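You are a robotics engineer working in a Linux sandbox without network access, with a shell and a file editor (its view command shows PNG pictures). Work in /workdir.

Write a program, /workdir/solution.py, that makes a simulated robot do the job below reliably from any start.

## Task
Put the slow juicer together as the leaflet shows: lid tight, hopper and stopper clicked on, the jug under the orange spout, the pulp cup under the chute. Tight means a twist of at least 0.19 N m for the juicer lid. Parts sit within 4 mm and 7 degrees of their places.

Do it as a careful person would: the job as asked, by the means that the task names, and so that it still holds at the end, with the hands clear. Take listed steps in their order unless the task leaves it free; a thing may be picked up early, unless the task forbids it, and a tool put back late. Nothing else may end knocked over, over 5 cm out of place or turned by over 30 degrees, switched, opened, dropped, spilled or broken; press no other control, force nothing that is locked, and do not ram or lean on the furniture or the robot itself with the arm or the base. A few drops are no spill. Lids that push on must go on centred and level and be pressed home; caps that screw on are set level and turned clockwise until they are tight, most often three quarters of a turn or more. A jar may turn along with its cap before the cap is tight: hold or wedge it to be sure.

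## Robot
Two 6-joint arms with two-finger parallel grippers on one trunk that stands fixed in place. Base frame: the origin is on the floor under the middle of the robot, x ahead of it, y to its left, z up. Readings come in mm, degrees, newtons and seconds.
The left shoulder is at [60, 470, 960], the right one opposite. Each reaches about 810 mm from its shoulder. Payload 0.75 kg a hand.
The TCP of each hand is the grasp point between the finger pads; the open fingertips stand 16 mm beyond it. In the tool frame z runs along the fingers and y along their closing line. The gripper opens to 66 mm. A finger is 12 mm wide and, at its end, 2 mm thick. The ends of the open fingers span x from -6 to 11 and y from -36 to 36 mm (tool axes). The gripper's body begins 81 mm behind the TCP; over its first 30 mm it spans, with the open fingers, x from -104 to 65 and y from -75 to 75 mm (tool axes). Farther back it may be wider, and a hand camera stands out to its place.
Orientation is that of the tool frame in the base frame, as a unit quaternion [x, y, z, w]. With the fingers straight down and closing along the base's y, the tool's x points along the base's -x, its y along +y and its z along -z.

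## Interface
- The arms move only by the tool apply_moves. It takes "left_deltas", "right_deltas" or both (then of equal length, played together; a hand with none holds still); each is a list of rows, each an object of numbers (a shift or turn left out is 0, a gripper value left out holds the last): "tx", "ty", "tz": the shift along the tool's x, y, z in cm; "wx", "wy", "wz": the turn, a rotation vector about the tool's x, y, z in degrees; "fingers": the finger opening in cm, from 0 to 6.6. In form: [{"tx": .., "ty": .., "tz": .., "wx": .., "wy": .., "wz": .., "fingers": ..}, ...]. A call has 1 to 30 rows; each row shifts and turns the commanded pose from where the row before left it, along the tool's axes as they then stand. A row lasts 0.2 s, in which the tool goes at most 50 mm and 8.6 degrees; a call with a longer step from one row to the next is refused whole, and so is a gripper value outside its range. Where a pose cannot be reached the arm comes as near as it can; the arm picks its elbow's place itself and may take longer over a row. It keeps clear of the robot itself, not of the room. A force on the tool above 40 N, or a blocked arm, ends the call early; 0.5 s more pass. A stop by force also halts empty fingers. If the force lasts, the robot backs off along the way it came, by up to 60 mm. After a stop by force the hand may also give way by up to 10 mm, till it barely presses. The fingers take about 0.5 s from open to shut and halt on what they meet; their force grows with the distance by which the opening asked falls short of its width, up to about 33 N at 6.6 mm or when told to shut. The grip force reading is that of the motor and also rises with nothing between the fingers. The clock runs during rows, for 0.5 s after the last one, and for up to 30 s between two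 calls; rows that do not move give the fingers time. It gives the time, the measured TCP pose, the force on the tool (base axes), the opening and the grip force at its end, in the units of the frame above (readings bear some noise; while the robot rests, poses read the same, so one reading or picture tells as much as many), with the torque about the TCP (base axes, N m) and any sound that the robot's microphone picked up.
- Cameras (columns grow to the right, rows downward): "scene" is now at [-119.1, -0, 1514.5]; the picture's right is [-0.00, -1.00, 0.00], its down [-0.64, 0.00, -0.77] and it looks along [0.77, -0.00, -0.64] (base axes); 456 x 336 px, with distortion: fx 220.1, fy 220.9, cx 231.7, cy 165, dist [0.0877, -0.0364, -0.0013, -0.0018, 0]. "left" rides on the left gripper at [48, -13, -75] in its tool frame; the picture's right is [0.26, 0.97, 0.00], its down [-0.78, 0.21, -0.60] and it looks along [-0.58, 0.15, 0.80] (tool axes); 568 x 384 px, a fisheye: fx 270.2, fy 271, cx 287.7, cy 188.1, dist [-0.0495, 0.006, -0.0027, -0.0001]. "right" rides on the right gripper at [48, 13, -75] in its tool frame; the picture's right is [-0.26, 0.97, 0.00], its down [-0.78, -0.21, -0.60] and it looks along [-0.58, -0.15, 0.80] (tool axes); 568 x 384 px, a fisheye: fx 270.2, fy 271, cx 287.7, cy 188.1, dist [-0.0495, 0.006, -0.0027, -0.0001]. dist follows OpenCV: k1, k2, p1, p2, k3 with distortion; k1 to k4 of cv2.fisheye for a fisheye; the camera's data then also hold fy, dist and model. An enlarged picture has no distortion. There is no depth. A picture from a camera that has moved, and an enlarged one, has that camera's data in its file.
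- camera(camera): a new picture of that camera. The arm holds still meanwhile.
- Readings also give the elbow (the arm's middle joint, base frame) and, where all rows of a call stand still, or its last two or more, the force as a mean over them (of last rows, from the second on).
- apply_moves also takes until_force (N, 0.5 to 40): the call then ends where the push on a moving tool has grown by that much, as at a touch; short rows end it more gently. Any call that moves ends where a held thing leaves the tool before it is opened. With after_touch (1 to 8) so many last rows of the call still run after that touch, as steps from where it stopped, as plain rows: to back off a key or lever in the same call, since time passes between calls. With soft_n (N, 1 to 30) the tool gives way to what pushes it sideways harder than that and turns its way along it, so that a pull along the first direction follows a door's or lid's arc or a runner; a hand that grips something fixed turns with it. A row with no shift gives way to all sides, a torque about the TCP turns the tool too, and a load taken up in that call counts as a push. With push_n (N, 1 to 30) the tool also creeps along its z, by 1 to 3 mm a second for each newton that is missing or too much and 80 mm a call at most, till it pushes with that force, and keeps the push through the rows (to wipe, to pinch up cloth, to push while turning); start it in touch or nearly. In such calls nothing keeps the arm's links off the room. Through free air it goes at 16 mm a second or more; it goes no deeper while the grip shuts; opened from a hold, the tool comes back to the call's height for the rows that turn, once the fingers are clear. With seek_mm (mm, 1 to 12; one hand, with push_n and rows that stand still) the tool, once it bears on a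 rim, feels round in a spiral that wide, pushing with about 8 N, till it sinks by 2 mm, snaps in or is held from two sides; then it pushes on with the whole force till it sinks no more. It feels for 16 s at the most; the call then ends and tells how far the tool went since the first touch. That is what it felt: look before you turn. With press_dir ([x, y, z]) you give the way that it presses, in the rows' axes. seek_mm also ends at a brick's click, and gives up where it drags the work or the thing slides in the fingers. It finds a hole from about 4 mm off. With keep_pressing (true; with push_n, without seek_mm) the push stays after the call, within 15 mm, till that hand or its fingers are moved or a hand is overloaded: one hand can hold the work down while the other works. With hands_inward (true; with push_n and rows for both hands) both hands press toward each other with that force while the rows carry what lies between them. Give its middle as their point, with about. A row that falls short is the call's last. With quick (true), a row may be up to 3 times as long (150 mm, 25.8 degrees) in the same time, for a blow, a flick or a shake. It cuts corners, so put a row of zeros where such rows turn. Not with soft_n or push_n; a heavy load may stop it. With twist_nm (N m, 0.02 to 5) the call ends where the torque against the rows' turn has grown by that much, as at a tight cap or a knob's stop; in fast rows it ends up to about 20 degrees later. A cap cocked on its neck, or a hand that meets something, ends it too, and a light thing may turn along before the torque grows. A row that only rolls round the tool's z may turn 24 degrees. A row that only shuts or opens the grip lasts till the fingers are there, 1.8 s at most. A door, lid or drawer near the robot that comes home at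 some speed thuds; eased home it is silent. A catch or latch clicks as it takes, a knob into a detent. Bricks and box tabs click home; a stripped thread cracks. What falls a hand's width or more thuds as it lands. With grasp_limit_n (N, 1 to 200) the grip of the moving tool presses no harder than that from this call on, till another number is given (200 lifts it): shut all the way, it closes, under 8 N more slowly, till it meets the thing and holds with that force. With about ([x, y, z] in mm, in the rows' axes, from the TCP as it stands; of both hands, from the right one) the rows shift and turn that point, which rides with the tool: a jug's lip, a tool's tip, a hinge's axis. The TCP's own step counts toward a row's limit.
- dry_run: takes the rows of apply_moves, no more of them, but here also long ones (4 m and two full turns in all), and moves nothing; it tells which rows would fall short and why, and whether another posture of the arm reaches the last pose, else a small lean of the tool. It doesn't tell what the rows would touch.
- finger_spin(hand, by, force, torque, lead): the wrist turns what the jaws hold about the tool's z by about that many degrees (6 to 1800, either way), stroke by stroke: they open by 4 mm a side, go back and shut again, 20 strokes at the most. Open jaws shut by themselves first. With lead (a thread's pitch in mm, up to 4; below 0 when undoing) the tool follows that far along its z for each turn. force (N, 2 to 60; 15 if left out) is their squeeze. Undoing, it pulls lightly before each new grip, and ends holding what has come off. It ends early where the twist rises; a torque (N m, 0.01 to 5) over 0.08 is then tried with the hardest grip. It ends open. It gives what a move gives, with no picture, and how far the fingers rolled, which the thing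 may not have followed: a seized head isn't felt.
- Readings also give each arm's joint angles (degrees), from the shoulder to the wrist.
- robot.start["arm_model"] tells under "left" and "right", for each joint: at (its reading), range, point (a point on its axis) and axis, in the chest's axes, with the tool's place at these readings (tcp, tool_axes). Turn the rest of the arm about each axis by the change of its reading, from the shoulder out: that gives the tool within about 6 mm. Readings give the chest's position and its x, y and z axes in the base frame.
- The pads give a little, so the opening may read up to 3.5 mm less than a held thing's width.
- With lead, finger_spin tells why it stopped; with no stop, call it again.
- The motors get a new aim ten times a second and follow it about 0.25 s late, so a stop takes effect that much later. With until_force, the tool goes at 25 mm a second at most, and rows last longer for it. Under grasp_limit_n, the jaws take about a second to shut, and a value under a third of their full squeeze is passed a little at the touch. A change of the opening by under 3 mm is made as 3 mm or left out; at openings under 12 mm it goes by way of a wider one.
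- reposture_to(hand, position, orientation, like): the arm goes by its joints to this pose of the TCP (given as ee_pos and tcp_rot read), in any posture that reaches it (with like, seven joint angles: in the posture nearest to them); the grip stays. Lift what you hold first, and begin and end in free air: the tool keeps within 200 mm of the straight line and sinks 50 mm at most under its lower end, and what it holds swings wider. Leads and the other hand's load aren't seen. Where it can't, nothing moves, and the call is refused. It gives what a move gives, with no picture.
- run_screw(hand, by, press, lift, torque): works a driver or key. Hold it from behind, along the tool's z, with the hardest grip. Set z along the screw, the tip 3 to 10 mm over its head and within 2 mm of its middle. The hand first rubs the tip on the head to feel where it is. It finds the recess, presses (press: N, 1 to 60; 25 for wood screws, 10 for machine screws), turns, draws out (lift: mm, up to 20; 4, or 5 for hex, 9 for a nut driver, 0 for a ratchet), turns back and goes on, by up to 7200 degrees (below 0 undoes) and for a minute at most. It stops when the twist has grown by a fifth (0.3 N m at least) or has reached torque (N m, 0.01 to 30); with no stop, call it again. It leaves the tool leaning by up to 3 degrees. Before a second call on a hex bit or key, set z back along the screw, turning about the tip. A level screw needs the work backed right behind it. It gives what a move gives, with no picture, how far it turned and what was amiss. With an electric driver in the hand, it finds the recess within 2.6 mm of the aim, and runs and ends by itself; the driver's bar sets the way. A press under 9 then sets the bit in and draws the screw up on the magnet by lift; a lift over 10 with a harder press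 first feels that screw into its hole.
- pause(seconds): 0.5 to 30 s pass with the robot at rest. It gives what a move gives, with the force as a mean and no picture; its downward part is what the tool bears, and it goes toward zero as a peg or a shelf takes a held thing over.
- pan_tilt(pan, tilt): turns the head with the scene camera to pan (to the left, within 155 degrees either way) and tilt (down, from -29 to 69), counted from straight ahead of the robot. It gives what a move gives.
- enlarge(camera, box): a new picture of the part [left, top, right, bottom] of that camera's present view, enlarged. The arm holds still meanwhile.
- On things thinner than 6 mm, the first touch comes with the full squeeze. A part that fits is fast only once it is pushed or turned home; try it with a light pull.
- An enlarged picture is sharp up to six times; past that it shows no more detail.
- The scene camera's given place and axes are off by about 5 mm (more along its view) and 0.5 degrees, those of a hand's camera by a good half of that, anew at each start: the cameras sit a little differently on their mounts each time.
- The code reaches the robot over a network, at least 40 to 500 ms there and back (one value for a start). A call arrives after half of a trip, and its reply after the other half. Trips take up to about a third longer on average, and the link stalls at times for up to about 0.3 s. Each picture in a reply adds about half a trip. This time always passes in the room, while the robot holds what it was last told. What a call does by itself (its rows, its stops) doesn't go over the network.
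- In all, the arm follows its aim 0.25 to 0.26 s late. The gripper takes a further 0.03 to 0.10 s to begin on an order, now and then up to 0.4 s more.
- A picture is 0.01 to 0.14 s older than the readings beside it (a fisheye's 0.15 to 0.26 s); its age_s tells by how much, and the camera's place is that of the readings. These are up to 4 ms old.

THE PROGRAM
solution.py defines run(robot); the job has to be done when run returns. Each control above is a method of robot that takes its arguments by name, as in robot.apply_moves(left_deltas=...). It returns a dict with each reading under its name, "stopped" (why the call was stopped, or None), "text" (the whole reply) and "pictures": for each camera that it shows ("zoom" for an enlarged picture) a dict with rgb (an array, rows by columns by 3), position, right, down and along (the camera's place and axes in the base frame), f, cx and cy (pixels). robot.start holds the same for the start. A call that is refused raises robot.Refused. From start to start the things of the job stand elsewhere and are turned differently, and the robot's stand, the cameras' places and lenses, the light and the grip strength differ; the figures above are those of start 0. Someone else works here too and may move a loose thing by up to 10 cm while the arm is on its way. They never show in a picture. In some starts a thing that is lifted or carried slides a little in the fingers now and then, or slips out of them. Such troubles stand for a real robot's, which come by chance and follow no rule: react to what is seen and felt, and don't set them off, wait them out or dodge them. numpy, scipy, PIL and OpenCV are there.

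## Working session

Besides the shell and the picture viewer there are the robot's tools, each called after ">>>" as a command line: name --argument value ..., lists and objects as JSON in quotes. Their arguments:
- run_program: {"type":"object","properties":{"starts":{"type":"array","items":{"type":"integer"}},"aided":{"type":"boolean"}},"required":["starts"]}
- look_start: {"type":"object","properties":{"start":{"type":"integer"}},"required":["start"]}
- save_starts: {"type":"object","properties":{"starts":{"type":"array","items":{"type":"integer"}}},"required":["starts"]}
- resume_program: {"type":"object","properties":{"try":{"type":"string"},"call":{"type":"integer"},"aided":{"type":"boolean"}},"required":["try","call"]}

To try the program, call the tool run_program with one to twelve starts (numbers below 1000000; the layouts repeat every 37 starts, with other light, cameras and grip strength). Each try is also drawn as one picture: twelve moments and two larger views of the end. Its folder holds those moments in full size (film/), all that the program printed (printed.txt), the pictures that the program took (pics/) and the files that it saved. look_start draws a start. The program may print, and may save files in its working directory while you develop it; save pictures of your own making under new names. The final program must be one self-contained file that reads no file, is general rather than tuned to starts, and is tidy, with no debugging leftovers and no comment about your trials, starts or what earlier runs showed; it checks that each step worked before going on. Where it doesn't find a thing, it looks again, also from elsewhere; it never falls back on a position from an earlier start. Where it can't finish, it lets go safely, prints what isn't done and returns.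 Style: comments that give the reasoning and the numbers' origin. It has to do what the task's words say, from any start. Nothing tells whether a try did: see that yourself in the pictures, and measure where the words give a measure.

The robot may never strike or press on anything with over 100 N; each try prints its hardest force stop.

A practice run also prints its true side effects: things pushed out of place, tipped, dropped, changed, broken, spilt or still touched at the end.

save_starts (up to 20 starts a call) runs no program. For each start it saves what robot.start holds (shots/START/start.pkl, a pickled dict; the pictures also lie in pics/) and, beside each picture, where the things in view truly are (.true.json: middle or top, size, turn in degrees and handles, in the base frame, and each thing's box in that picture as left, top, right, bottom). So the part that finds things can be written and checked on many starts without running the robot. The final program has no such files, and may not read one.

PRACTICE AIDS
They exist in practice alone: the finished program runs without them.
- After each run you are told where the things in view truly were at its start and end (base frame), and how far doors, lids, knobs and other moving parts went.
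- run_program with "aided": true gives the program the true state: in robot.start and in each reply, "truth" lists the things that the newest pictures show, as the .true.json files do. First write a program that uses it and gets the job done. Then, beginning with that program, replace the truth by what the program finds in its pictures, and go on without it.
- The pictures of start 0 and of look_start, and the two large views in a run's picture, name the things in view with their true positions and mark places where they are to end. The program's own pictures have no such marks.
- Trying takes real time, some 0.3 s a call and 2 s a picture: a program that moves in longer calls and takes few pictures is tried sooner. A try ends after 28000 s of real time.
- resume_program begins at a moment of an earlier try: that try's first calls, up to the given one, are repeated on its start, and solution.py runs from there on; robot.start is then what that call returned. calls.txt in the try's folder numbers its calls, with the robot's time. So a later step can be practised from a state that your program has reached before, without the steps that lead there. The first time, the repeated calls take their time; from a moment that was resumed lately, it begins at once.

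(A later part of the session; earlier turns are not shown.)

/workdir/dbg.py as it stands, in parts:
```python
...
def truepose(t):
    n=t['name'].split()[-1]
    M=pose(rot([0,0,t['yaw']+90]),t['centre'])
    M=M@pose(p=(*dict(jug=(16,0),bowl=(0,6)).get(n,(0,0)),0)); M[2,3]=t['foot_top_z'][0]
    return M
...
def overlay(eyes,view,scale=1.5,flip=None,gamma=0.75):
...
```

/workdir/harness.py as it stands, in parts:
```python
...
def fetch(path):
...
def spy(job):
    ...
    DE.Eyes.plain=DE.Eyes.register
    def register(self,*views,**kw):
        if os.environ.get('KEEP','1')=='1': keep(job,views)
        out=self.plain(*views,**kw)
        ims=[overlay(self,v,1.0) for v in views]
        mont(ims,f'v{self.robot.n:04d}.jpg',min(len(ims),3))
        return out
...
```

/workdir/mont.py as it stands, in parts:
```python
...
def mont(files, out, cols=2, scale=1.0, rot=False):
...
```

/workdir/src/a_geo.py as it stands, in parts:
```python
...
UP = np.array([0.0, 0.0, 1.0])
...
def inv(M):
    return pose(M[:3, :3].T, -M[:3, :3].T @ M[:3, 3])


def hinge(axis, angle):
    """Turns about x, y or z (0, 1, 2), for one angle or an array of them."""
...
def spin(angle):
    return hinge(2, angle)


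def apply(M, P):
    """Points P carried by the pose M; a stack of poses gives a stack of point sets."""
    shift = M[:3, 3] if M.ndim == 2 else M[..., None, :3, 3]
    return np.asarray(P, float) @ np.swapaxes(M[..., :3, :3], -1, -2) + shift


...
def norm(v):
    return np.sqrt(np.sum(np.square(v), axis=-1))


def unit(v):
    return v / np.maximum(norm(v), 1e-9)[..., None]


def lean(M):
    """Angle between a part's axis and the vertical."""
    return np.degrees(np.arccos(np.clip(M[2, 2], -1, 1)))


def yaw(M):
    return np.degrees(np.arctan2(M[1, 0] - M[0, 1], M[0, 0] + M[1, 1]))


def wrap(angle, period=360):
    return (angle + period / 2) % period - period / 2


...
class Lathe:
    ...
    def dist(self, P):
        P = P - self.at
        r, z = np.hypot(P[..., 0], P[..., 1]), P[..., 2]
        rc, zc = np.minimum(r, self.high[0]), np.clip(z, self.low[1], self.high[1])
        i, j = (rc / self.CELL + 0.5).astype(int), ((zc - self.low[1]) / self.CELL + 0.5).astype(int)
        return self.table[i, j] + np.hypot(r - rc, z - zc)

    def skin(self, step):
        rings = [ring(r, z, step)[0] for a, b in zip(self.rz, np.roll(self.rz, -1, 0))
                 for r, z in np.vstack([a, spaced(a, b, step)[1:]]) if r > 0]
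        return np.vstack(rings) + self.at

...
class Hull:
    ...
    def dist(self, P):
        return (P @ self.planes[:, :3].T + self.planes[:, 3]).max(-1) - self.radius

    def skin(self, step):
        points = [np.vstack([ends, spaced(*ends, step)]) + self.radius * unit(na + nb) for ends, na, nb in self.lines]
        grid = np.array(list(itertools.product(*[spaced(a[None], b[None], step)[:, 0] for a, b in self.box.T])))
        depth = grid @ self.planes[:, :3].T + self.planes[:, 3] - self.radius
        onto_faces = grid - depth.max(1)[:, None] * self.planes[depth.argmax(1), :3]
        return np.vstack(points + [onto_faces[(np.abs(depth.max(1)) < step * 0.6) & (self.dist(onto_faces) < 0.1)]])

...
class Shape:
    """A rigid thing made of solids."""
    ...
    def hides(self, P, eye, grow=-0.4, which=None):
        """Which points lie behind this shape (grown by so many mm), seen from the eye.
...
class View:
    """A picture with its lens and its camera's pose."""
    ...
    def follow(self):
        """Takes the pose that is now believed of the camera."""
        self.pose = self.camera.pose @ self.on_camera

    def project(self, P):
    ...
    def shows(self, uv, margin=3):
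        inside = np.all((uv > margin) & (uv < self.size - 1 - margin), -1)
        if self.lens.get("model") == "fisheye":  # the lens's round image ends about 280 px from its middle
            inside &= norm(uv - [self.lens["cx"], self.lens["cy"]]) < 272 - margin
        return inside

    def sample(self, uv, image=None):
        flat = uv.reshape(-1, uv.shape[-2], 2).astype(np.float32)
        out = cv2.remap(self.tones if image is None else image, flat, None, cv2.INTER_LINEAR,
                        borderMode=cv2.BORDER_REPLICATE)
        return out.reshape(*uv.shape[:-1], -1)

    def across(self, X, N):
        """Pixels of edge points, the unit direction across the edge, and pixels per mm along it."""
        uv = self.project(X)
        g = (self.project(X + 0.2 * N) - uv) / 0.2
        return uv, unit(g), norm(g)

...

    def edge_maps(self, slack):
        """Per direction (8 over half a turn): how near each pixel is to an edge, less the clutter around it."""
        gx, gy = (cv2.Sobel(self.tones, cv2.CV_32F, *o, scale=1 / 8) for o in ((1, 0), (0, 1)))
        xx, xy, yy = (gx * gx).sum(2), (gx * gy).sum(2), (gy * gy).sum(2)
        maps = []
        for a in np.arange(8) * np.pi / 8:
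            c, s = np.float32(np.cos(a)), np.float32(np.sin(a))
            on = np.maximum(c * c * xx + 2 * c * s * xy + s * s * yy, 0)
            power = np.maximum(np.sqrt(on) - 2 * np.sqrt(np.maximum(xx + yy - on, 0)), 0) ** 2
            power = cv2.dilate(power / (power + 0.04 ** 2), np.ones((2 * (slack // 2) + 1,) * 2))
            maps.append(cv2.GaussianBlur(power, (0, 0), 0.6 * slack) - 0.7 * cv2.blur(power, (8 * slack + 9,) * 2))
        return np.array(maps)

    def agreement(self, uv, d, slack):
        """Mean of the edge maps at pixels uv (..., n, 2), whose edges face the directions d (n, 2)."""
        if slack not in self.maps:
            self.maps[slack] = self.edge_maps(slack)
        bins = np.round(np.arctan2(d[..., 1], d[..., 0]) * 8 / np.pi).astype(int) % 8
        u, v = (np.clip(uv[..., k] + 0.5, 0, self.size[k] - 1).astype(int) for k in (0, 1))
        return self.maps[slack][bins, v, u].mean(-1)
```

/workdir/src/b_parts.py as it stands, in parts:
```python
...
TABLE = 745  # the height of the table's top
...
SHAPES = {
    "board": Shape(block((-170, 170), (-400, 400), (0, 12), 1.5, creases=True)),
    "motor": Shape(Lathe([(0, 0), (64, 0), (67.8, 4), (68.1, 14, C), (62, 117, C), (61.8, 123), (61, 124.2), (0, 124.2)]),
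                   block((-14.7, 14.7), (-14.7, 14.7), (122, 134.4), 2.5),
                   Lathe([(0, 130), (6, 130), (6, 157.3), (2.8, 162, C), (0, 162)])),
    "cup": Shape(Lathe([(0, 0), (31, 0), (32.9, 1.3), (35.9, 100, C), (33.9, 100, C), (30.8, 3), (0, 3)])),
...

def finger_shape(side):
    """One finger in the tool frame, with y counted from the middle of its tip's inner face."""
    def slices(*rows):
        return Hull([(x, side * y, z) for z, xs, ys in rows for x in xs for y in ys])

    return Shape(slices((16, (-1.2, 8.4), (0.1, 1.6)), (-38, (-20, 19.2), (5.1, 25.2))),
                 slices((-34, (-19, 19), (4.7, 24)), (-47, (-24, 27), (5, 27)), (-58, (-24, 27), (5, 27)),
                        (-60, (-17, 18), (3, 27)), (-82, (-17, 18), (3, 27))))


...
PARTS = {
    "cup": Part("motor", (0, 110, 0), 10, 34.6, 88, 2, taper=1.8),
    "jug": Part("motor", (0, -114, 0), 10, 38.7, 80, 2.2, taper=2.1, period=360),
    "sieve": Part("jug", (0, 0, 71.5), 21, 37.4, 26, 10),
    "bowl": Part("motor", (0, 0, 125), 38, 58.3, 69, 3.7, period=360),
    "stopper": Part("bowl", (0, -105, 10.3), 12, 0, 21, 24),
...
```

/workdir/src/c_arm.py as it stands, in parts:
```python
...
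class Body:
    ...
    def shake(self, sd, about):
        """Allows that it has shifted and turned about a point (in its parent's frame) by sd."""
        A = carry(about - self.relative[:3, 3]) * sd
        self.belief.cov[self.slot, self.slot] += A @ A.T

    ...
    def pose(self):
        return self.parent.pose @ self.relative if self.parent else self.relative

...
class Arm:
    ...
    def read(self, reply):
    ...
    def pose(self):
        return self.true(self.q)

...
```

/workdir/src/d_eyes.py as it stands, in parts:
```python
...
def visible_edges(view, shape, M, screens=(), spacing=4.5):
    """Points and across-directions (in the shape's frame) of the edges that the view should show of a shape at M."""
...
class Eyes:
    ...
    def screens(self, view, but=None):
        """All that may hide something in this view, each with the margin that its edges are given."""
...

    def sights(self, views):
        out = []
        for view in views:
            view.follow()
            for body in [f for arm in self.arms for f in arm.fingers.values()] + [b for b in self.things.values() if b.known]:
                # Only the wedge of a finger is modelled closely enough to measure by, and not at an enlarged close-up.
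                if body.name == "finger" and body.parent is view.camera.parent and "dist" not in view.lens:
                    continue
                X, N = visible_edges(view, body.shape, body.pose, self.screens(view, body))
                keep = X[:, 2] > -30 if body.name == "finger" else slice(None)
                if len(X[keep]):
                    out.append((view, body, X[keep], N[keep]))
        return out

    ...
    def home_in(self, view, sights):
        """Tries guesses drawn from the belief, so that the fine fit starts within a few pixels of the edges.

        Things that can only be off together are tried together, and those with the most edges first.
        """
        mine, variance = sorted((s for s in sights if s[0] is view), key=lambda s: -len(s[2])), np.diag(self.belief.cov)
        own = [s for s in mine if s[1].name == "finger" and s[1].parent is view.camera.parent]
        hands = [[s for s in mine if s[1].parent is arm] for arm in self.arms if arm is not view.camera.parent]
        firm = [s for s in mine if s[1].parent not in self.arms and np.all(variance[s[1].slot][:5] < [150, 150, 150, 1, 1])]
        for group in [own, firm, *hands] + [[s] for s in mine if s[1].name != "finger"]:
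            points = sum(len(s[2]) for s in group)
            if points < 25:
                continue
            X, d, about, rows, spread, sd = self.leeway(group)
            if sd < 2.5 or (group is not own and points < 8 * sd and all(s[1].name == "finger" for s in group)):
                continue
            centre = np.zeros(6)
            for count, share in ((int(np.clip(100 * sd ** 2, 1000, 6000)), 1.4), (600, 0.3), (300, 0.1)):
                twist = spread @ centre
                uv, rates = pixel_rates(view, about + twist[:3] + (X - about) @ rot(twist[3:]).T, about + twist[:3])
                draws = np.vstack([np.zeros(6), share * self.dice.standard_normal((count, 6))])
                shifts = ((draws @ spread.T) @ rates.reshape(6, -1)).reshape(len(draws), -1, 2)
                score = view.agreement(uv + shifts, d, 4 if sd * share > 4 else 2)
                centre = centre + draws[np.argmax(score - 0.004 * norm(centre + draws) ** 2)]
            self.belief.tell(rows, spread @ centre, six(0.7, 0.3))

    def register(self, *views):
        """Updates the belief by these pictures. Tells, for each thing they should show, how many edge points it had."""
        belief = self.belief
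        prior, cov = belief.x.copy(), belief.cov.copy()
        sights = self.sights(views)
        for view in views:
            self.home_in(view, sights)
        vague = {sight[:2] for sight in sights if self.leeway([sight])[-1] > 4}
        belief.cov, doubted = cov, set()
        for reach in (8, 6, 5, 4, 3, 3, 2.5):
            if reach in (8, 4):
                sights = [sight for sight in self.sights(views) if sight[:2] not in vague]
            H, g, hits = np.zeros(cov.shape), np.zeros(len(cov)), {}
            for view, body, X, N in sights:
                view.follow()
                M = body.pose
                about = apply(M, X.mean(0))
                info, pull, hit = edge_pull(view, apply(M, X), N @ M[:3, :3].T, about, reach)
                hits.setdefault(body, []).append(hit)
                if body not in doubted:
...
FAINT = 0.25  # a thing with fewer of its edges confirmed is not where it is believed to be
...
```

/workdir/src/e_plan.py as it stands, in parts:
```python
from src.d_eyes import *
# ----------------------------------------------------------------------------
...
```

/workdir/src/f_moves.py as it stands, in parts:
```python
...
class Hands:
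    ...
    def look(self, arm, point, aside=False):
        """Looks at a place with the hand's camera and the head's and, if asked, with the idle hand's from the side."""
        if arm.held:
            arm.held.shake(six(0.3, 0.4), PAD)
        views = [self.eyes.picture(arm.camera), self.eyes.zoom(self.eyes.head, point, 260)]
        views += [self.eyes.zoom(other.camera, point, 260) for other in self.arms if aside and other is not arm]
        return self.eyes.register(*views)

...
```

View /workdir/tmp/m.jpg

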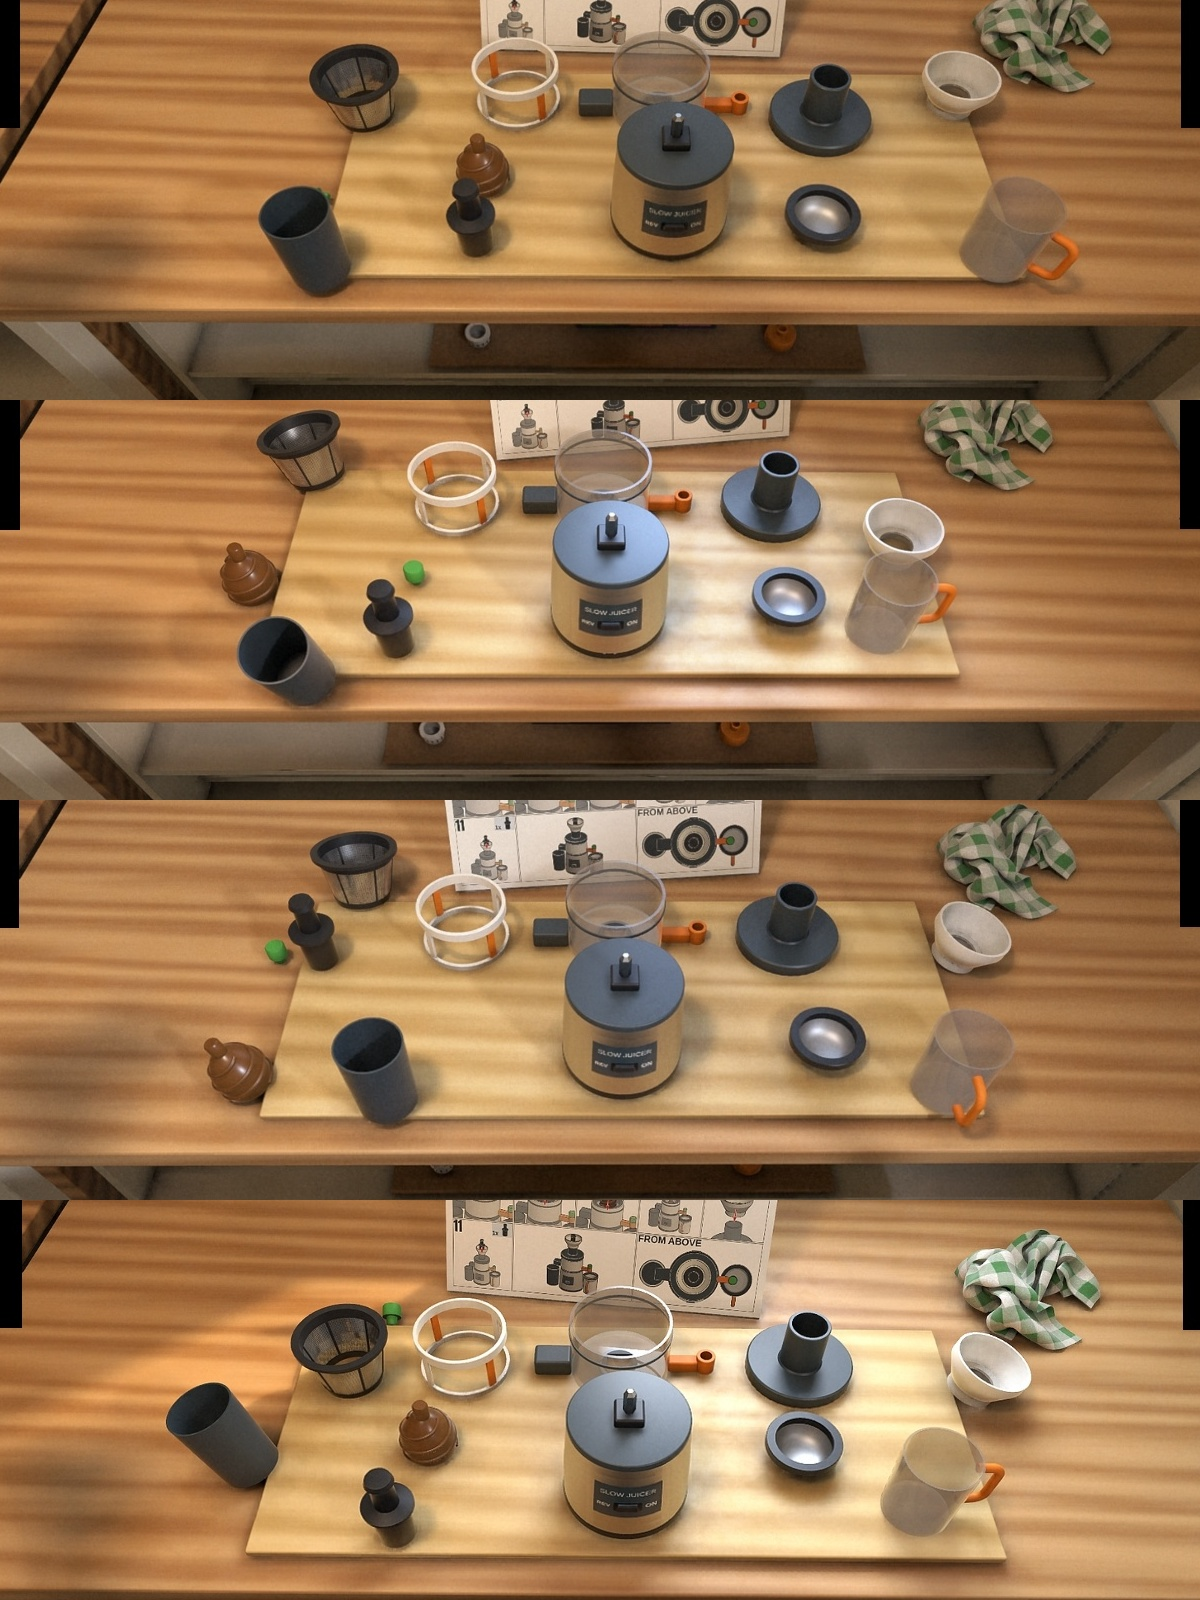

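View /workdir/runs/028_start2/above.jpg

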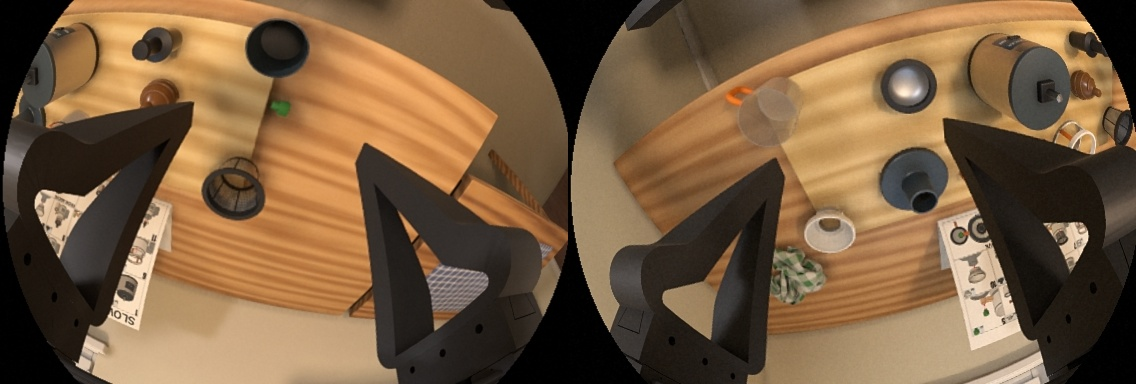

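```bash
cd /workdir; cat > tmp/tones.py <<'E'
import sys; sys.path.insert(0,'/workdir')
from exp import *
import glob,collections
S=collections.defaultdict(list)
for d in sorted(glob.glob('runs/02[89]_start*')):
    J,views=fetch(d+'/look0016.pkl'); T=J.robot.truth
    if 'board' not in T: continue
    for n,b in J.things.items():
        if n in T and not T[n]['tilt']: b.put(truepose(T[n]),[.7,.7,.2,.1,.1,.5] if n in('motor','board') else [1,1,.3,.3,.3,2])
    t=time.time(); J.eyes.register(*views); t=time.time()-t
    print(d,round(t,1),' '.join(f'{n} {b.support:.2f}' for n,b in J.things.items() if b.known))
    for v in views:
        v.follow(); eye=v.pose[:3,3]; B=J.things['board'].pose
        P=apply(B,[(x,y,12) for x in range(-150,151,20) for y in range(-380,381,20)])
        keep=v.shows(v.project(P))
        for sh,M,g in J.eyes.screens(v,J.things['board']): keep&=~sh.hides(apply(inv(M),P),apply(inv(M),eye),g)
        wood=np.median(v.sample(v.project(P[keep])[None])[0],0)
        S['wood',v.camera.name=='scene'].append(wood)
        P=apply(B,[(x,y,0) for x in range(-150,151,20) for y in (-470,-440,440,470)]); P=P[v.shows(v.project(P))]
        S['table',v.camera.name=='scene'].append(np.median(v.sample(v.project(P)[None])[0],0)-wood)
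        for n,b in J.things.items():
            if not b.known or n=='board': continue
            for k,solid in enumerate(b.shape.solids):
                X=solid.skin(6); e=apply(inv(b.pose),eye)
                keep=~b.shape.hides(X,e)&(solid.dist(X-1.0*unit(e-X))<-0.4)
                P=apply(b.pose,X); keep&=v.shows(v.project(P))
                for sh,M,g in J.eyes.screens(v,b): keep&=~sh.hides(apply(inv(M),P),apply(inv(M),eye),g)
                if keep.sum()>4: S[n+str(k),v.camera.name=='scene'].append(np.median(v.sample(v.project(P[keep])[None])[0],0)-wood)
for k in sorted(S):
    a=np.array(S[k]); print(k,len(a),'mean',a.mean(0),'sd',a.std(0),'min',a.min(0),'max',a.max(0))
E
OMP_NUM_THREADS=1 python3 tmp/tones.py 2>&1 | cut -c1-200
```

```text
runs/028_start0 2.3 board 0.74 motor 0.89 cup 0.82 jug 0.62 sieve 0.88 bowl 0.63 stopper 0.95 cage 0.75 strainer 0.81 auger 0.77 lid 0.77 hopper 0.75 pusher 0.76
runs/028_start1 2.4 board 0.68 motor 0.87 cup 0.70 jug 0.64 sieve 0.84 bowl 0.60 stopper 0.82 cage 0.74 strainer 0.82 auger 0.74 lid 0.82 hopper 0.70 pusher 0.78
runs/028_start2 2.1 board 0.59 motor 0.88 cup 0.79 jug 0.59 sieve 0.85 bowl 0.61 cage 0.74 strainer 0.80 auger 0.69 lid 0.77 hopper 0.73 pusher 0.75
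runs/028_start3 2.0 board 0.65 motor 0.88 cup 0.82 sieve 0.83 bowl 0.66 stopper 0.85 cage 0.78 strainer 0.78 auger 0.71 lid 0.78 hopper 0.73 pusher 0.74
runs/028_start4 1.8 board 0.57 motor 0.82 jug 0.59 sieve 0.73 bowl 0.66 stopper 0.79 cage 0.72 auger 0.73 lid 0.75 hopper 0.69 pusher 0.62
runs/028_start5 2.7 board 0.71 motor 0.88 cup 0.80 jug 0.63 sieve 0.83 bowl 0.68 stopper 0.87 cage 0.77 strainer 0.81 auger 0.68 lid 0.91 hopper 0.78 pusher 0.79
runs/028_start7 2.6 board 0.68 motor 0.86 cup 0.74 jug 0.66 sieve 0.76 bowl 0.61 stopper 0.92 cage 0.75 auger 0.72 lid 0.82 hopper 0.68
runs/028_start8 2.0 board 0.74 motor 0.89 cup 0.83 jug 0.67 sieve 0.86 bowl 0.65 stopper 0.86 cage 0.80 auger 0.79 lid 0.84 pusher 0.78
runs/028_start9 1.8 board 0.65 motor 0.87 cup 0.79 jug 0.61 sieve 0.81 bowl 0.63 stopper 0.90 cage 0.76 auger 0.75 lid 0.77 hopper 0.76 pusher 0.73
runs/029_start10 2.0 board 0.61 motor 0.86 cup 0.70 jug 0.71 sieve 0.85 bowl 0.63 stopper 0.89 cage 0.76 auger 0.67 lid 0.86 hopper 0.76 pusher 0.73
runs/029_start11 1.8 board 0.64 motor 0.80 cup 0.75 sieve 0.81 bowl 0.61 stopper 0.80 cage 0.67 auger 0.65 lid 0.78 hopper 0.72 pusher 0.65
runs/029_start12 1.8 board 0.72 motor 0.85 jug 0.62 sieve 0.80 bowl 0.61 stopper 0.96 cage 0.72 auger 0.73 lid 0.80 hopper 0.76 pusher 0.76
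runs/029_start13 1.8 board 0.57 motor 0.86 cup 0.65 jug 0.58 sieve 0.86 bowl 0.65 stopper 0.85 cage 0.73 lid 0.76 pusher 0.69
runs/029_start15 1.8 board 0.60 motor 0.86 cup 0.76 jug 0.63 sieve 0.80 bowl 0.66 stopper 0.93 cage 0.78 strainer 0.83 auger 0.74 lid 0.77 pusher 0.77
runs/029_start18 1.8 board 0.60 motor 0.88 cup 0.82 jug 0.69 sieve 0.77 bowl 0.60 stopper 0.89 cage 0.76 auger 0.74 lid 0.77 hopper 0.73 pusher 0.73
runs/029_start19 1.7 board 0.65 motor 0.88 jug 0.60 sieve 0.81 bowl 0.64 cage 0.74 strainer 0.80 auger 0.69 lid 0.78 pusher 0.73
('auger0', False) 20 mean [-0.71 -0.39 -0.16] sd [0.14 0.15 0.03] min [-0.91 -0.58 -0.21] max [-0.4  -0.06 -0.12]
('auger0', True) 15 mean [-0.78 -0.5  -0.09] sd [0.09 0.1  0.03] min [-0.95 -0.69 -0.13] max [-0.65 -0.29 -0.03]
('bowl0', False) 32 mean [-0.24  0.22 -0.16] sd [0.05 0.11 0.04] min [-0.33  0.04 -0.21] max [-0.13  0.45 -0.07]
('bowl0', True) 16 mean [-0.28  0.25 -0.16] sd [0.05 0.09 0.03] min [-0.39  0.11 -0.21] max [-0.21  0.4  -0.09]
('bowl1', False) 3 mean [-0.49  0.25 -0.19] sd [0.02 0.15 0.04] min [-0.5   0.12 -0.22] max [-0.47  0.46 -0.14]
('bowl1', True) 16 mean [-0.53  0.34 -0.15] sd [0.07 0.11 0.03] min [-0.66  0.19 -0.22] max [-0.4   0.57 -0.08]
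('bowl2', False) 29 mean [-0.44  0.44 -0.17] sd [0.1  0.14 0.03] min [-0.58  0.12 -0.23] max [-0.23  0.68 -0.12]
('bowl2', True) 16 mean [-0.53  0.65 -0.15] sd [0.04 0.08 0.02] min [-0.59  0.53 -0.17] max [-0.45  0.81 -0.1 ]
('bowl3', False) 22 mean [-0.28 -0.36 -0.15] sd [0.08 0.47 0.09] min [-0.41 -0.94 -0.3 ] max [-0.14  0.33 -0.02]
('bowl3', True) 16 mean [-0.19 -0.66 -0.18] sd [0.1  0.13 0.04] min [-0.38 -1.02 -0.25] max [-0.04 -0.49 -0.05]
('bowl4', False) 27 mean [-0.45 -0.45 -0.12] sd [0.2  0.69 0.11] min [-0.8  -1.3  -0.32] max [-0.16  0.45  0.03]
('bowl4', True) 16 mean [-0.69 -1.31 -0.05] sd [0.06 0.1  0.07] min [-0.82 -1.5  -0.16] max [-0.61 -1.12  0.06]
('cage0', False) 32 mean [ 0.07  0.3  -0.15] sd [0.07 0.12 0.03] min [-0.11  0.06 -0.19] max [ 0.2   0.54 -0.08]
('cage0', True) 16 mean [ 0.11  0.38 -0.14] sd [0.08 0.12 0.03] min [-0.05  0.17 -0.2 ] max [ 0.27  0.59 -0.07]
('cage1', False) 29 mean [-0.09  0.18 -0.13] sd [0.11 0.16 0.03] min [-0.32 -0.09 -0.19] max [ 0.07  0.5  -0.08]
('cage1', True) 16 mean [-0.06  0.32 -0.14] sd [0.09 0.1  0.03] min [-0.25  0.16 -0.19] max [ 0.05  0.49 -0.09]
('cage2', False) 1 mean [ 0.02  0.28 -0.2 ] sd [0. 0. 0.] min [ 0.02  0.28 -0.2 ] max [ 0.02  0.28 -0.2 ]
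('cage2', True) 5 mean [-0.02  0.26 -0.12] sd [0.08 0.13 0.04] min [-0.16  0.07 -0.17] max [ 0.08  0.45 -0.09]
('cage3', False) 19 mean [-0.09  0.1  -0.1 ] sd [0.09 0.14 0.05] min [-0.3 -0.2 -0.2] max [ 0.07  0.39 -0.01]
('cage4', False) 4 mean [-0.2  -0.19 -0.21] sd [0.16 0.34 0.02] min [-0.45 -0.75 -0.23] max [-0.03  0.11 -0.18]
('cage4', True) 1 mean [-0.82 -1.67  0.11] sd [0. 0. 0.] min [-0.82 -1.67  0.11] max [-0.82 -1.67  0.11]
('cage5', False) 15 mean [-0.39 -0.69 -0.11] sd [0.08 0.14 0.05] min [-0.54 -0.87 -0.21] max [-0.23 -0.37 -0.03]
('cage5', True) 15 mean [-0.61 -1.47  0.07] sd [0.08 0.12 0.04] min [-0.75 -1.67 -0.  ] max [-0.41 -1.27  0.16]
('cup0', False) 26 mean [-0.96  0.57 -0.15] sd [0.25 0.21 0.04] min [-1.44  0.06 -0.22] max [-0.64  0.89 -0.04]
('cup0', True) 13 mean [-0.89  0.59 -0.14] sd [0.1  0.19 0.05] min [-1.06  0.3  -0.21] max [-0.74  0.89 -0.06]
('hopper0', False) 24 mean [ 0.01  0.4  -0.15] sd [0.11 0.11 0.03] min [-0.26  0.12 -0.2 ] max [ 0.17  0.59 -0.06]
('hopper0', True) 12 mean [-0.01  0.41 -0.14] sd [0.1  0.1  0.02] min [-0.27  0.2  -0.17] max [ 0.12  0.54 -0.09]
('jug0', False) 28 mean [-0.2   0.17 -0.16] sd [0.11 0.12 0.05] min [-0.41 -0.1  -0.27] max [ 0.16  0.45 -0.07]
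('jug0', True) 14 mean [-0.28  0.17 -0.14] sd [0.07 0.11 0.04] min [-0.43  0.01 -0.22] max [-0.19  0.36 -0.09]
('jug1', False) 26 mean [-0.35 -0.59 -0.11] sd [0.18 0.55 0.1 ] min [-0.78 -1.64 -0.29] max [0.06 0.44 0.04]
('jug1', True) 14 mean [-0.57 -1.18  0.02] sd [0.11 0.21 0.05] min [-0.78 -1.66 -0.08] max [-0.38 -0.89  0.15]
('lid0', False) 31 mean [-0.67  0.67 -0.17] sd [0.09 0.08 0.03] min [-0.85  0.49 -0.25] max [-0.5   0.81 -0.09]
('lid0', True) 16 mean [-0.54  0.83 -0.17] sd [0.12 0.08 0.02] min [-0.73  0.69 -0.2 ] max [-0.33  0.96 -0.11]
('motor0', False) 32 mean [-0.35  0.01 -0.09] sd [0.08 0.11 0.04] min [-0.53 -0.19 -0.14] max [-0.2   0.18  0.01]
('motor0', True) 16 mean [-0.39  0.53 -0.15] sd [0.07 0.14 0.03] min [-0.5   0.29 -0.2 ] max [-0.23  0.82 -0.08]
('motor1', False) 32 mean [-0.85  0.78 -0.2 ] sd [0.11 0.07 0.03] min [-1.12  0.67 -0.25] max [-0.66  0.94 -0.13]
('motor1', True) 16 mean [-1.19  0.72 -0.19] sd [0.11 0.11 0.03] min [-1.38  0.54 -0.26] max [-1.    0.95 -0.13]
('motor2', False) 32 mean [-0.38  0.44 -0.19] sd [0.13 0.09 0.03] min [-0.54  0.28 -0.25] max [-0.09  0.61 -0.1 ]
('motor2', True) 16 mean [-0.86  0.8  -0.17] sd [0.06 0.08 0.03] min [-0.94  0.67 -0.22] max [-0.75  0.97 -0.11]
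('pusher0', False) 30 mean [-0.94  0.24 -0.19] sd [0.1  0.17 0.04] min [-1.14 -0.2  -0.26] max [-0.71  0.58 -0.06]
('pusher0', True) 15 mean [-0.98  0.37 -0.17] sd [0.08 0.09 0.03] min [-1.1   0.21 -0.21] max [-0.89  0.54 -0.12]
('sieve0', False) 23 mean [-0.61  0.54 -0.21] sd [0.17 0.15 0.03] min [-0.88  0.26 -0.29] max [-0.28  0.79 -0.13]
('sieve0', True) 16 mean [-0.41  0.79 -0.21] sd [0.16 0.09 0.03] min [-0.68  0.63 -0.27] max [-0.13  0.95 -0.16]
('stopper0', False) 12 mean [-0.37  0.32  0.98] sd [0.1  0.13 0.21] min [-0.58  0.12  0.44] max [-0.2   0.55  1.2 ]
('stopper0', True) 14 mean [-0.5   0.34  1.23] sd [0.15 0.1  0.03] min [-0.8   0.12  1.18] max [-0.32  0.51  1.29]
('strainer0', False) 14 mean [-0.71  0.27 -0.15] sd [0.1  0.13 0.03] min [-0.87  0.05 -0.21] max [-0.53  0.55 -0.08]
('strainer0', True) 7 mean [-0.8   0.34 -0.16] sd [0.09 0.12 0.04] min [-0.94  0.15 -0.21] max [-0.68  0.55 -0.11]
('table', False) 32 mean [-0.23  0.15 -0.14] sd [0.14 0.18 0.05] min [-0.48 -0.24 -0.22] max [0.09 0.39 0.05]
('table', True) 16 mean [-0.29 -0.16 -0.09] sd [0.1  0.1  0.03] min [-0.52 -0.41 -0.16] max [-0.16 -0.01 -0.03]
('wood', False) 32 mean [ 5.22 -0.72  0.16] sd [0.09 0.15 0.04] min [ 4.98 -1.    0.09] max [ 5.37 -0.45  0.23]
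('wood', True) 16 mean [ 5.22 -0.7   0.16] sd [0.08 0.13 0.03] min [ 5.07 -0.94  0.11] max [ 5.36 -0.46  0.23]
```

```bash
cd /workdir; python3 - <<'E'
import re
s=open('src/b_parts.py').read()
s=s.replace('''def finger_shape(side):''','''# Mean colours in the terms of View.tones (lightness, blueness, greenness), less that of the board.
COLOURS = {"motor": (-0.4, 0.5, -0.15), "cup": (-0.9, 0.6, -0.15), "jug": (-0.25, 0.2, -0.15), "sieve": (-0.6, 0.7, -0.2),
           "bowl": (-0.25, 0.25, -0.15), "stopper": (-0.45, 0.35, 1.1), "cage": (0.05, 0.35, -0.15),
           "strainer": (-0.8, 0.35, -0.15), "auger": (-0.75, -0.45, -0.1), "lid": (-0.6, 0.75, -0.15),
           "hopper": (0, 0.4, -0.15), "pusher": (-0.95, 0.3, -0.2)}
ORANGE = (-0.6, -1.3, 0)  # the last solid of the jug, the bowl and the cage, which shows how they are turned


def finger_shape(side):''')
open('src/b_parts.py','w').write(s)

s=open('src/a_geo.py').read()
old=s[s.index('    def edge_maps(self, slack):'):]
new='''    def edge_maps(self, slack):
        """Per direction (8 over half a turn): how near each pixel is to an edge, less the clutter around it."""
        if slack not in self.maps:
            gx, gy = (cv2.Sobel(self.tones, cv2.CV_32F, *o, scale=1 / 8) for o in ((1, 0), (0, 1)))
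            xx, xy, yy = (gx * gx).sum(2), (gx * gy).sum(2), (gy * gy).sum(2)
            maps = []
            for a in np.arange(8) * np.pi / 8:
                c, s = np.float32(np.cos(a)), np.float32(np.sin(a))
                on = np.maximum(c * c * xx + 2 * c * s * xy + s * s * yy, 0)
                power = np.maximum(np.sqrt(on) - 2 * np.sqrt(np.maximum(xx + yy - on, 0)), 0) ** 2
                power = cv2.dilate(power / (power + 0.04 ** 2), np.ones((2 * (slack // 2) + 1,) * 2))
                maps.append(cv2.GaussianBlur(power, (0, 0), 0.6 * slack) - 0.7 * cv2.blur(power, (8 * slack + 9,) * 2))
            self.maps[slack] = np.array(maps)
        return self.maps[slack]

    def agreement(self, maps, uv, d):
        """Mean of edge maps at pixels uv (..., n, 2), whose edges face the directions d (n, 2)."""
        bins = np.round(np.arctan2(d[..., 1], d[..., 0]) * 8 / np.pi).astype(int) % 8
        u, v = (np.clip(uv[..., k] + 0.5, 0, self.size[k] - 1).astype(int) for k in (0, 1))
        return maps[bins, v, u].mean(-1)

    def likeness(self, tone):
        """How near each pixel is to this colour, from 0 to 1. The scales are about twice the scatter between lights."""
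        return np.exp(-0.5 * np.sum(np.square((self.tones - np.float32(tone)) / np.float32([0.3, 0.35, 0.35])), -1))
'''
s=s.replace(old,new)
open('src/a_geo.py','w').write(s)

s=open('src/d_eyes.py').read()
s=s.replace("score = view.agreement(uv + shifts, d, 4 if sd * share > 4 else 2)","score = view.agreement(view.edge_maps(4 if sd * share > 4 else 2), uv + shifts, d)")
s=s.replace('''    def sights(self, views):
        out = []
        for view in views:
            view.follow()
            for body in [f for arm in self.arms for f in arm.fingers.values()] + [b for b in self.things.values() if b.known]:
''','''    def sights(self, views, only=None):
        """The edges that each view should show of each body."""
        out, fingers = [], [f for arm in self.arms for f in arm.fingers.values()]
        for view in views:
            view.follow()
            for body in only or fingers + [b for b in self.things.values() if b.known]:
''')
s=s.replace("def register(self, *views):","def register(self, views, only=None):")
s=s.replace("sights = self.sights(views)\n","sights = self.sights(views, only)\n").replace("for sight in self.sights(views) if","for sight in self.sights(views, only) if")
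open('src/d_eyes.py','w').write(s)
s=open('src/f_moves.py').read()
s=s.replace("self.eyes.register(*views)","self.eyes.register(views)")
open('src/f_moves.py','w').write(s)
s=open('harness.py').read()
s=s.replace("def register(self,*views,**kw):\n        if os.environ.get('KEEP','1')=='1': keep(job,views)\n        out=self.plain(*views,**kw)","def register(self,views,only=None):\n        if only: return self.plain(views,only)\n        if os.environ.get('KEEP','1')=='1': keep(job,views)\n        out=self.plain(views)")
open('harness.py','w').write(s)
s=open('src/e_plan.py').read()
s=s.replace("from src.d_eyes import *","from src.d_find import *")
open('src/e_plan.py','w').write(s)
E
cat > src/d_find.py <<'E'
from src.d_eyes import *
# ----------------------------------------------------------------------------
# Finding things anywhere on the table: each is tried at every place, and in
# every way that it can rest, for edges of its outline beside its colour.
# ----------------------------------------------------------------------------

def grid(xs, ys, step):
    return np.stack(np.meshgrid(np.arange(*xs, step), np.arange(*ys, step), [0.0]), -1).reshape(-1, 3)


def ground(board, P):
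    """The height of what lies under the points: the board or the table."""
    on = np.all(np.abs(apply(inv(board.pose), P)[..., :2]) < board.shape.box[1, :2], -1)
    return board.pose[2, 3] + on * board.shape.box[1, 2]


def lying_tilts(shape):
    """The tilts at which a round thing lies on one straight stretch of its outline without falling over."""
    rz = np.vstack([s.rz for s in shape.solids if isinstance(s, Lathe) and not s.at.any()])
    rim = rz[ConvexHull(rz).vertices]
    along, middle = np.roll(rim, -1, 0) - rim, np.array([0, shape.middle[2]]) - rim
    under = np.sum(middle * unit(along), 1)
    tilts = np.degrees(np.arctan2(along[:, 1], along[:, 0]))
    return [t for t in tilts[(under > -3) & (under < norm(along) + 3) & (norm(along) > 6)] if t > 30]


class Search:
    SURE = 0.5  # the share of its edges that a thing must show; where it truly is, it shows 0.6 to 0.9

    def __init__(self, eyes, views):
        self.eyes, self.views, self.board = eyes, views, eyes.things["board"]

    def wood(self, view):
        """The board's colour in this picture, which stands for the light and the camera's cast."""
        uv = view.project(apply(self.board.pose, grid((-150, 151), (-380, 381), 20)))
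        tones = view.sample(uv[None])[0][view.shows(uv)]
        lighter = tones[tones[:, 0] >= np.median(tones[:, 0])] if len(tones) else view.tones[:, 0]
        return np.median(lighter, 0)

    def unexplained(self, name):
        """Edge maps of each view without the edges of what is known, and faded away from this thing's colour."""
        out = []
        for view in self.views:
            keep = np.ones(view.size[::-1], np.float32)
            for _, body, X, _ in self.eyes.sights([view]):
                for u, v in view.project(apply(body.pose, X)).round().astype(int):
                    cv2.circle(keep, (int(u), int(v)), 3, 0, -1)
            if name in COLOURS:
                keep *= cv2.dilate(view.likeness(self.wood(view) + COLOURS[name]), np.ones((9, 9)))
            out.append(view.edge_maps(4) * keep)
        return out

    def scores(self, shape, poses, maps):
        """How well the pictures agree with each of these poses, which differ in place only."""
        total, cells = np.zeros(len(poses)), np.unique(poses[:, :2, 3] // 160, axis=0, return_inverse=True)[1].ravel()
        for cell, (view, edges) in itertools.product(range(cells.max() + 1), zip(self.views, maps)):
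            k = np.nonzero(cells == cell)[0]
            M = poses[k].mean(0)
            X, N = visible_edges(view, shape, M, spacing=8)
            if len(X):
                uv = view.project(apply(poses[k], X))
                score = view.agreement(edges, uv, view.across(apply(M, X), N @ M[:3, :3].T)[1])
                total[k] += np.where(view.shows(uv).mean(1) > 0.6, np.maximum(score, 0), 0)
        return total

    def rested(self, shape, attitude, places):
        """Poses of a shape in this attitude, let down with its middle over each of the places."""
        P = apply(attitude, shape.skin(8) - shape.middle * UP)
        low = P[np.argsort(P[:, 2])][:np.sum(P[:, 2] < P[:, 2].min() + 13)]
        low = low[::len(low) // 40 + 1]
        poses = np.tile(attitude @ pose(p=-shape.middle * UP), (len(places), 1, 1))
        poses[:, :3, 3] += places + (ground(self.board, places[:, None] + low) - low[:, 2]).max(1)[:, None] * UP
        return poses

    def peaks(self, shape, poses, scores, count):
        """The best poses that are not in a known thing's place, nor near a better one."""
        out = []
        for k in np.argsort(-scores)[:400]:
            P = apply(poses[k], shape.skin(12))
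            taken = any(b.shape.dist(apply(inv(b.pose), P)).min() < -3 or norm(b.pose[:3, 3] - poses[k][:3, 3]) < 25
                        for b in self.eyes.things.values() if b.known and b is not self.board)
            if not taken and all(norm(apply(M, shape.skin(12)) - P).max() > 25 for M in out):
                out.append(poses[k])
                if len(out) == count:
                    break
        return out

    def guesses(self, name):
        """Poses of a thing with their uncertainty: standing ones first, then those that lean on the board's edge or lie."""
        shape, maps = SHAPES[name], self.unexplained(name)
        if name == "board":
            poses = np.array([pose(p=p + TABLE * UP) for p in grid((350, 700), (-250, 250), 4)])
            yield poses[self.scores(shape, poses, maps).argmax()], [12, 12, 0.3, 0.1, 0.1, 1]
            return
        core = Shape(*[s for s in shape.solids if isinstance(s, Lathe) and not s.at.any()])
        places = grid((-230, 320), (-600, 601), 5) + self.board.pose[:3, 3] * [1, 1, 0]
        poses = np.tile(np.eye(4), (len(places), 1, 1))
        poses[:, :3, 3] = places + ground(self.board, places)[:, None] * UP
        likely = self.peaks(core, poses, self.scores(core, poses, maps), 4)
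        for M in likely[:1]:
            yield self.turned(name, M), [5, 5, 0.3, 0.3, 0.3, 3]
        near = places[np.min([norm(places[:, :2] - M[:2, 3]) for M in likely], 0) < shape.reach + 10]
        foot, sets = core.solids[-1].rz[1, 0], []
        for tilt, way in itertools.product((12, 19, *lying_tilts(core)), range(0, 360, 20)):
            step = apply(spin(way), (foot, 0, 0))
            fits = ground(self.board, near + step) < ground(self.board, near - step) if tilt < 30 else slice(None)
            if len(near[fits]) and (tilt < 175 or way == 0):
                sets.append(self.rested(core, spin(way) @ hinge(1, tilt) @ spin(-way), near[fits]))
        for M in self.peaks(core, np.vstack(sets), np.concatenate([self.scores(core, s, maps) for s in sets]), 3):
            yield self.turned(name, M), [5, 5, 4, 6, 6, 6]
        for M in likely[1:]:
            yield self.turned(name, M), [5, 5, 0.3, 0.3, 0.3, 3]

    def turned(self, name, M):
        """The pose turned about its axis so that the part's orange piece lies on the most orange."""
        if name not in PARTS or not PARTS[name].period:
            return M
        poses = M @ spin(np.arange(0, 360, 3))
        P, total = apply(poses, SHAPES[name].solids[-1].skin(5)), 0
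        for view in self.views:
            uv = view.project(P)
            orange = cv2.GaussianBlur(view.likeness(self.wood(view) + ORANGE), (0, 0), 2)
            total = total + (view.sample(uv, orange)[..., 0] * view.shows(uv)).mean(1)
        return poses[np.argmax(total)]

    def find(self, name):
        """Fits each guess to the pictures, and keeps the best if enough of its edges are there."""
        body, belief = self.eyes.things[name], self.eyes.belief
        body.parent = body.local = None
        before, best = (belief.x, belief.cov), None
        for M, sd in self.guesses(name):
            belief.x, belief.cov = before[0].copy(), before[1].copy()
            body.put(M, six(0, 0))
            body.shake(sd, apply(M, body.shape.middle * UP))
            points = self.eyes.register(self.views, [body]).get(body, 0)
            if DEBUG: print('     ',name,apply(M,body.shape.middle*UP).round(),round(lean(M)),'->',apply(body.pose,body.shape.middle*UP).round(),round(lean(body.pose)),points,round(body.support,2))
            if points > 12 and body.support > (best[0] if best else self.SURE if name in COLOURS else FAINT):
                best = body.support, M, belief.x, belief.cov
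            body.local, (belief.x, belief.cov) = None, before
            if best and best[0] > self.SURE + 0.08:
                break
        if best:
            body.support, body.local, belief.x, belief.cov = best
        return body.known
DEBUG=False
E
cat > tmp/find.py <<'E'
import sys; sys.path.insert(0,'/workdir')
from exp import *
import src.d_find as DF, glob
DF.DEBUG=os.environ.get('D')=='1'
for s in sys.argv[1:]:
    d=glob.glob(f'runs/02[89]_start{s}')[0]
    J,views=fetch(d+'/look0016.pkl'); T=J.robot.truth; t0=time.time()
    S=Search(J.eyes,views[:1]); S.find('board'); S.find('motor')
    J.eyes.register(views[1:]); t1=time.time()
    S=Search(J.eyes,views)
    for rnd in range(2):
      for n in ['lid','cup','sieve','pusher','hopper','auger','strainer','cage','bowl','jug','stopper']:
        if not J.things[n].known: S.find(n)
    out=[]
    for n,b in J.things.items():
        if n not in T: continue
        if not b.known: out.append(n+' MISSING'); continue
        M=b.pose; t=T[n]; e=apply(M,b.shape.middle*[0,0,1]+{'jug':(-16,0,0),'bowl':(0,-6,0)}.get(n,(0,0,0)))-t['centre']
        if n=='motor': e0=e
        if n=='board': e0=e
        dy=wrap(yaw(M)-t['yaw']-90,PARTS[n].period) if n in PARTS and PARTS[n].period else 0
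        if n=='motor' or norm(e-e0)>3.5 or abs(lean(M)-t['tilt'])>1.5 or abs(dy)>3 or b.support<0.55 or t['tilt']: out.append(f"{n} {(e-(n!='motor')*e0).round(1)} lean {lean(M):.0f}/{t['tilt']} dyaw {dy:.0f} sup {b.support:.2f}")
    print(s,f'{t1-t0:.0f}s {time.time()-t1:.0f}s',' | '.join(out),flush=True)
    if os.environ.get('V'): mont([overlay(J.eyes,views[0],1.0),np.hstack([overlay(J.eyes,v,1.0) for v in views[1:]])],'tmp/m.jpg',1)
E
D=1 V=1 OMP_NUM_THREADS=1 python3 tmp/find.py 7
```

```text
      board [358.  70. 751.] 0 -> [355.  69. 751.] 0 615 0.38
      motor [425.  74. 838.] 0 -> [424.  73. 838.] 0 251 0.95
      lid [ 616. -144.  782.] 0 -> [ 613. -142.  782.] 0 343 0.77
      cup [476. 309. 807.] 0 -> [475. 309. 807.] 0 276 0.81
      sieve [ 347. -101.  772.] 0 -> [ 345. -100.  772.] 0 305 0.73
      pusher [622. 479. 795.] 0 -> [625. 479. 795.] 0 214 0.33
      pusher [662. 529. 772.] 107 -> [653. 537. 771.] 117 85 0.4
      pusher [667. 499. 772.] 107 -> [673. 502. 781.] 120 106 0.34
      pusher [647. 529. 772.] 107 -> [646. 528. 778.] 116 105 0.45
      pusher [592. 454. 795.] 0 -> [592. 454. 795.] 0 236 0.18
      pusher [647. 469. 795.] 0 -> [635. 475. 795.] 0 217 0.37
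      pusher [ 672. -156.  795.] 0 -> [ 667. -152.  795.] 0 99 0.29
      hopper [ 617. -306.  770.] 0 -> [ 618. -307.  770.] 0 385 0.68
      auger [367. 304. 794.] 0 -> [366. 305. 795.] 0 150 0.71
      strainer [617.  89. 779.] 0 -> [614.  88. 779.] 0 289 0.3
      strainer [672. 499. 789.] 74 -> [659. 496. 779.] 73 256 0.36
      strainer [657. 509. 789.] 74 -> [650. 505. 783.] 81 253 0.34
      strainer [642. 504. 789.] 74 -> [637. 503. 788.] 73 260 0.43
      strainer [622. 474. 779.] 0 -> [626. 491. 779.] 0 267 0.38
      strainer [672.  64. 779.] 0 -> [671.  64. 779.] 0 257 0.26
      strainer [607. 269. 779.] 0 -> [605. 269. 779.] 0 325 0.49
      cage [617. 269. 776.] 0 -> [616. 272. 776.] 0 833 0.63
      bowl [617.  83. 784.] 0 -> [615.  80. 784.] 0 814 0.5
      bowl [667. 508. 805.] 89 -> [667. 508. 805.] 89 690 0.16
      bowl [642. 513. 805.] 89 -> [642. 513. 805.] 89 754 0.19
      bowl [617. 518. 805.] 89 -> [617. 518. 805.] 89 684 0.19
      bowl [637. 508. 784.] 0 -> [635. 515. 784.] 0 720 0.31
      bowl [642.  78. 784.] 0 -> [620.  80. 784.] 0 823 0.45
      bowl [577. 538. 784.] 0 -> [577. 538. 784.] 0 668 0.23
      jug [ 428. -286.  803.] 0 -> [ 430. -288.  803.] 0 377 0.51
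      jug [ 503. -336.  795.] 88 -> [ 506. -332.  796.] 85 446 0.32
      jug [ 673. -466.  783.] 88 -> [ 681. -467.  790.] 102 361 0.3
      jug [ 673. -156.  783.] 88 -> [ 676. -152.  777.] 79 216 0.37
      jug [ 673. -466.  791.] 0 -> [ 672. -466.  791.] 0 367 0.25
      jug [ 668. -181.  791.] 0 -> [ 668. -181.  791.] 0 261 0.24
      jug [ 658. -226.  791.] 0 -> [ 658. -226.  791.] 0 310 0.22
      stopper [482. 469. 771.] 0 -> [483. 470. 771.] 0 56 0.61
      pusher [627. 473. 795.] 0 -> [624. 475. 795.] 0 219 0.3
      pusher [662. 528. 772.] 107 -> [660. 533. 772.] 114 90 0.38
      pusher [667. 498. 772.] 107 -> [675. 501. 779.] 112 102 0.38
      pusher [637. 478. 771.] 82 -> [634. 476. 767.] 79 145 0.3
      pusher [587. 448. 795.] 0 -> [587. 448. 795.] 0 237 0.21
      pusher [197. 363. 807.] 0 -> [197. 363. 807.] 0 245 0.13
      pusher [ 672. -157.  795.] 0 -> [ 672. -157.  795.] 0 99 0.23
      strainer [622. 473. 779.] 0 -> [625. 490. 779.] 0 266 0.36
      strainer [672. 498. 789.] 74 -> [655. 499. 777.] 80 244 0.34
      strainer [657. 503. 789.] 74 -> [649. 503. 781.] 78 231 0.35
      strainer [647. 503. 789.] 74 -> [640. 501. 784.] 72 239 0.39
      strainer [627. 498. 779.] 0 -> [625. 499. 779.] 0 260 0.4
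      strainer [ 672. -187.  779.] 0 -> [ 677. -187.  779.] 0 208 0.35
      strainer [672.  63. 779.] 0 -> [672.  63. 779.] 0 251 0.22
7 2s 43s board [0. 0. 0.] lean 0/0 dyaw 0 sup 0.22 | motor [ 3.5  4.5 -0.1] lean 1/0 dyaw 0 sup 0.79 | jug [-0.   0.1 -0.3] lean 0/0 dyaw 2 sup 0.51 | bowl [  7.1   0.7 -11.6] lean 0/0 dyaw -0 sup 0.50 | cage [  7.9   2.3 -11.9] lean 0/0 dyaw -1 sup 0.63 | strainer MISSING | lid [  5.8  -1.5 -11.7] lean 0/0 dyaw 0 sup 0.77 | hopper [  5.9  -3.4 -11.9] lean 0/0 dyaw 0 sup 0.68 | pusher MISSING
```

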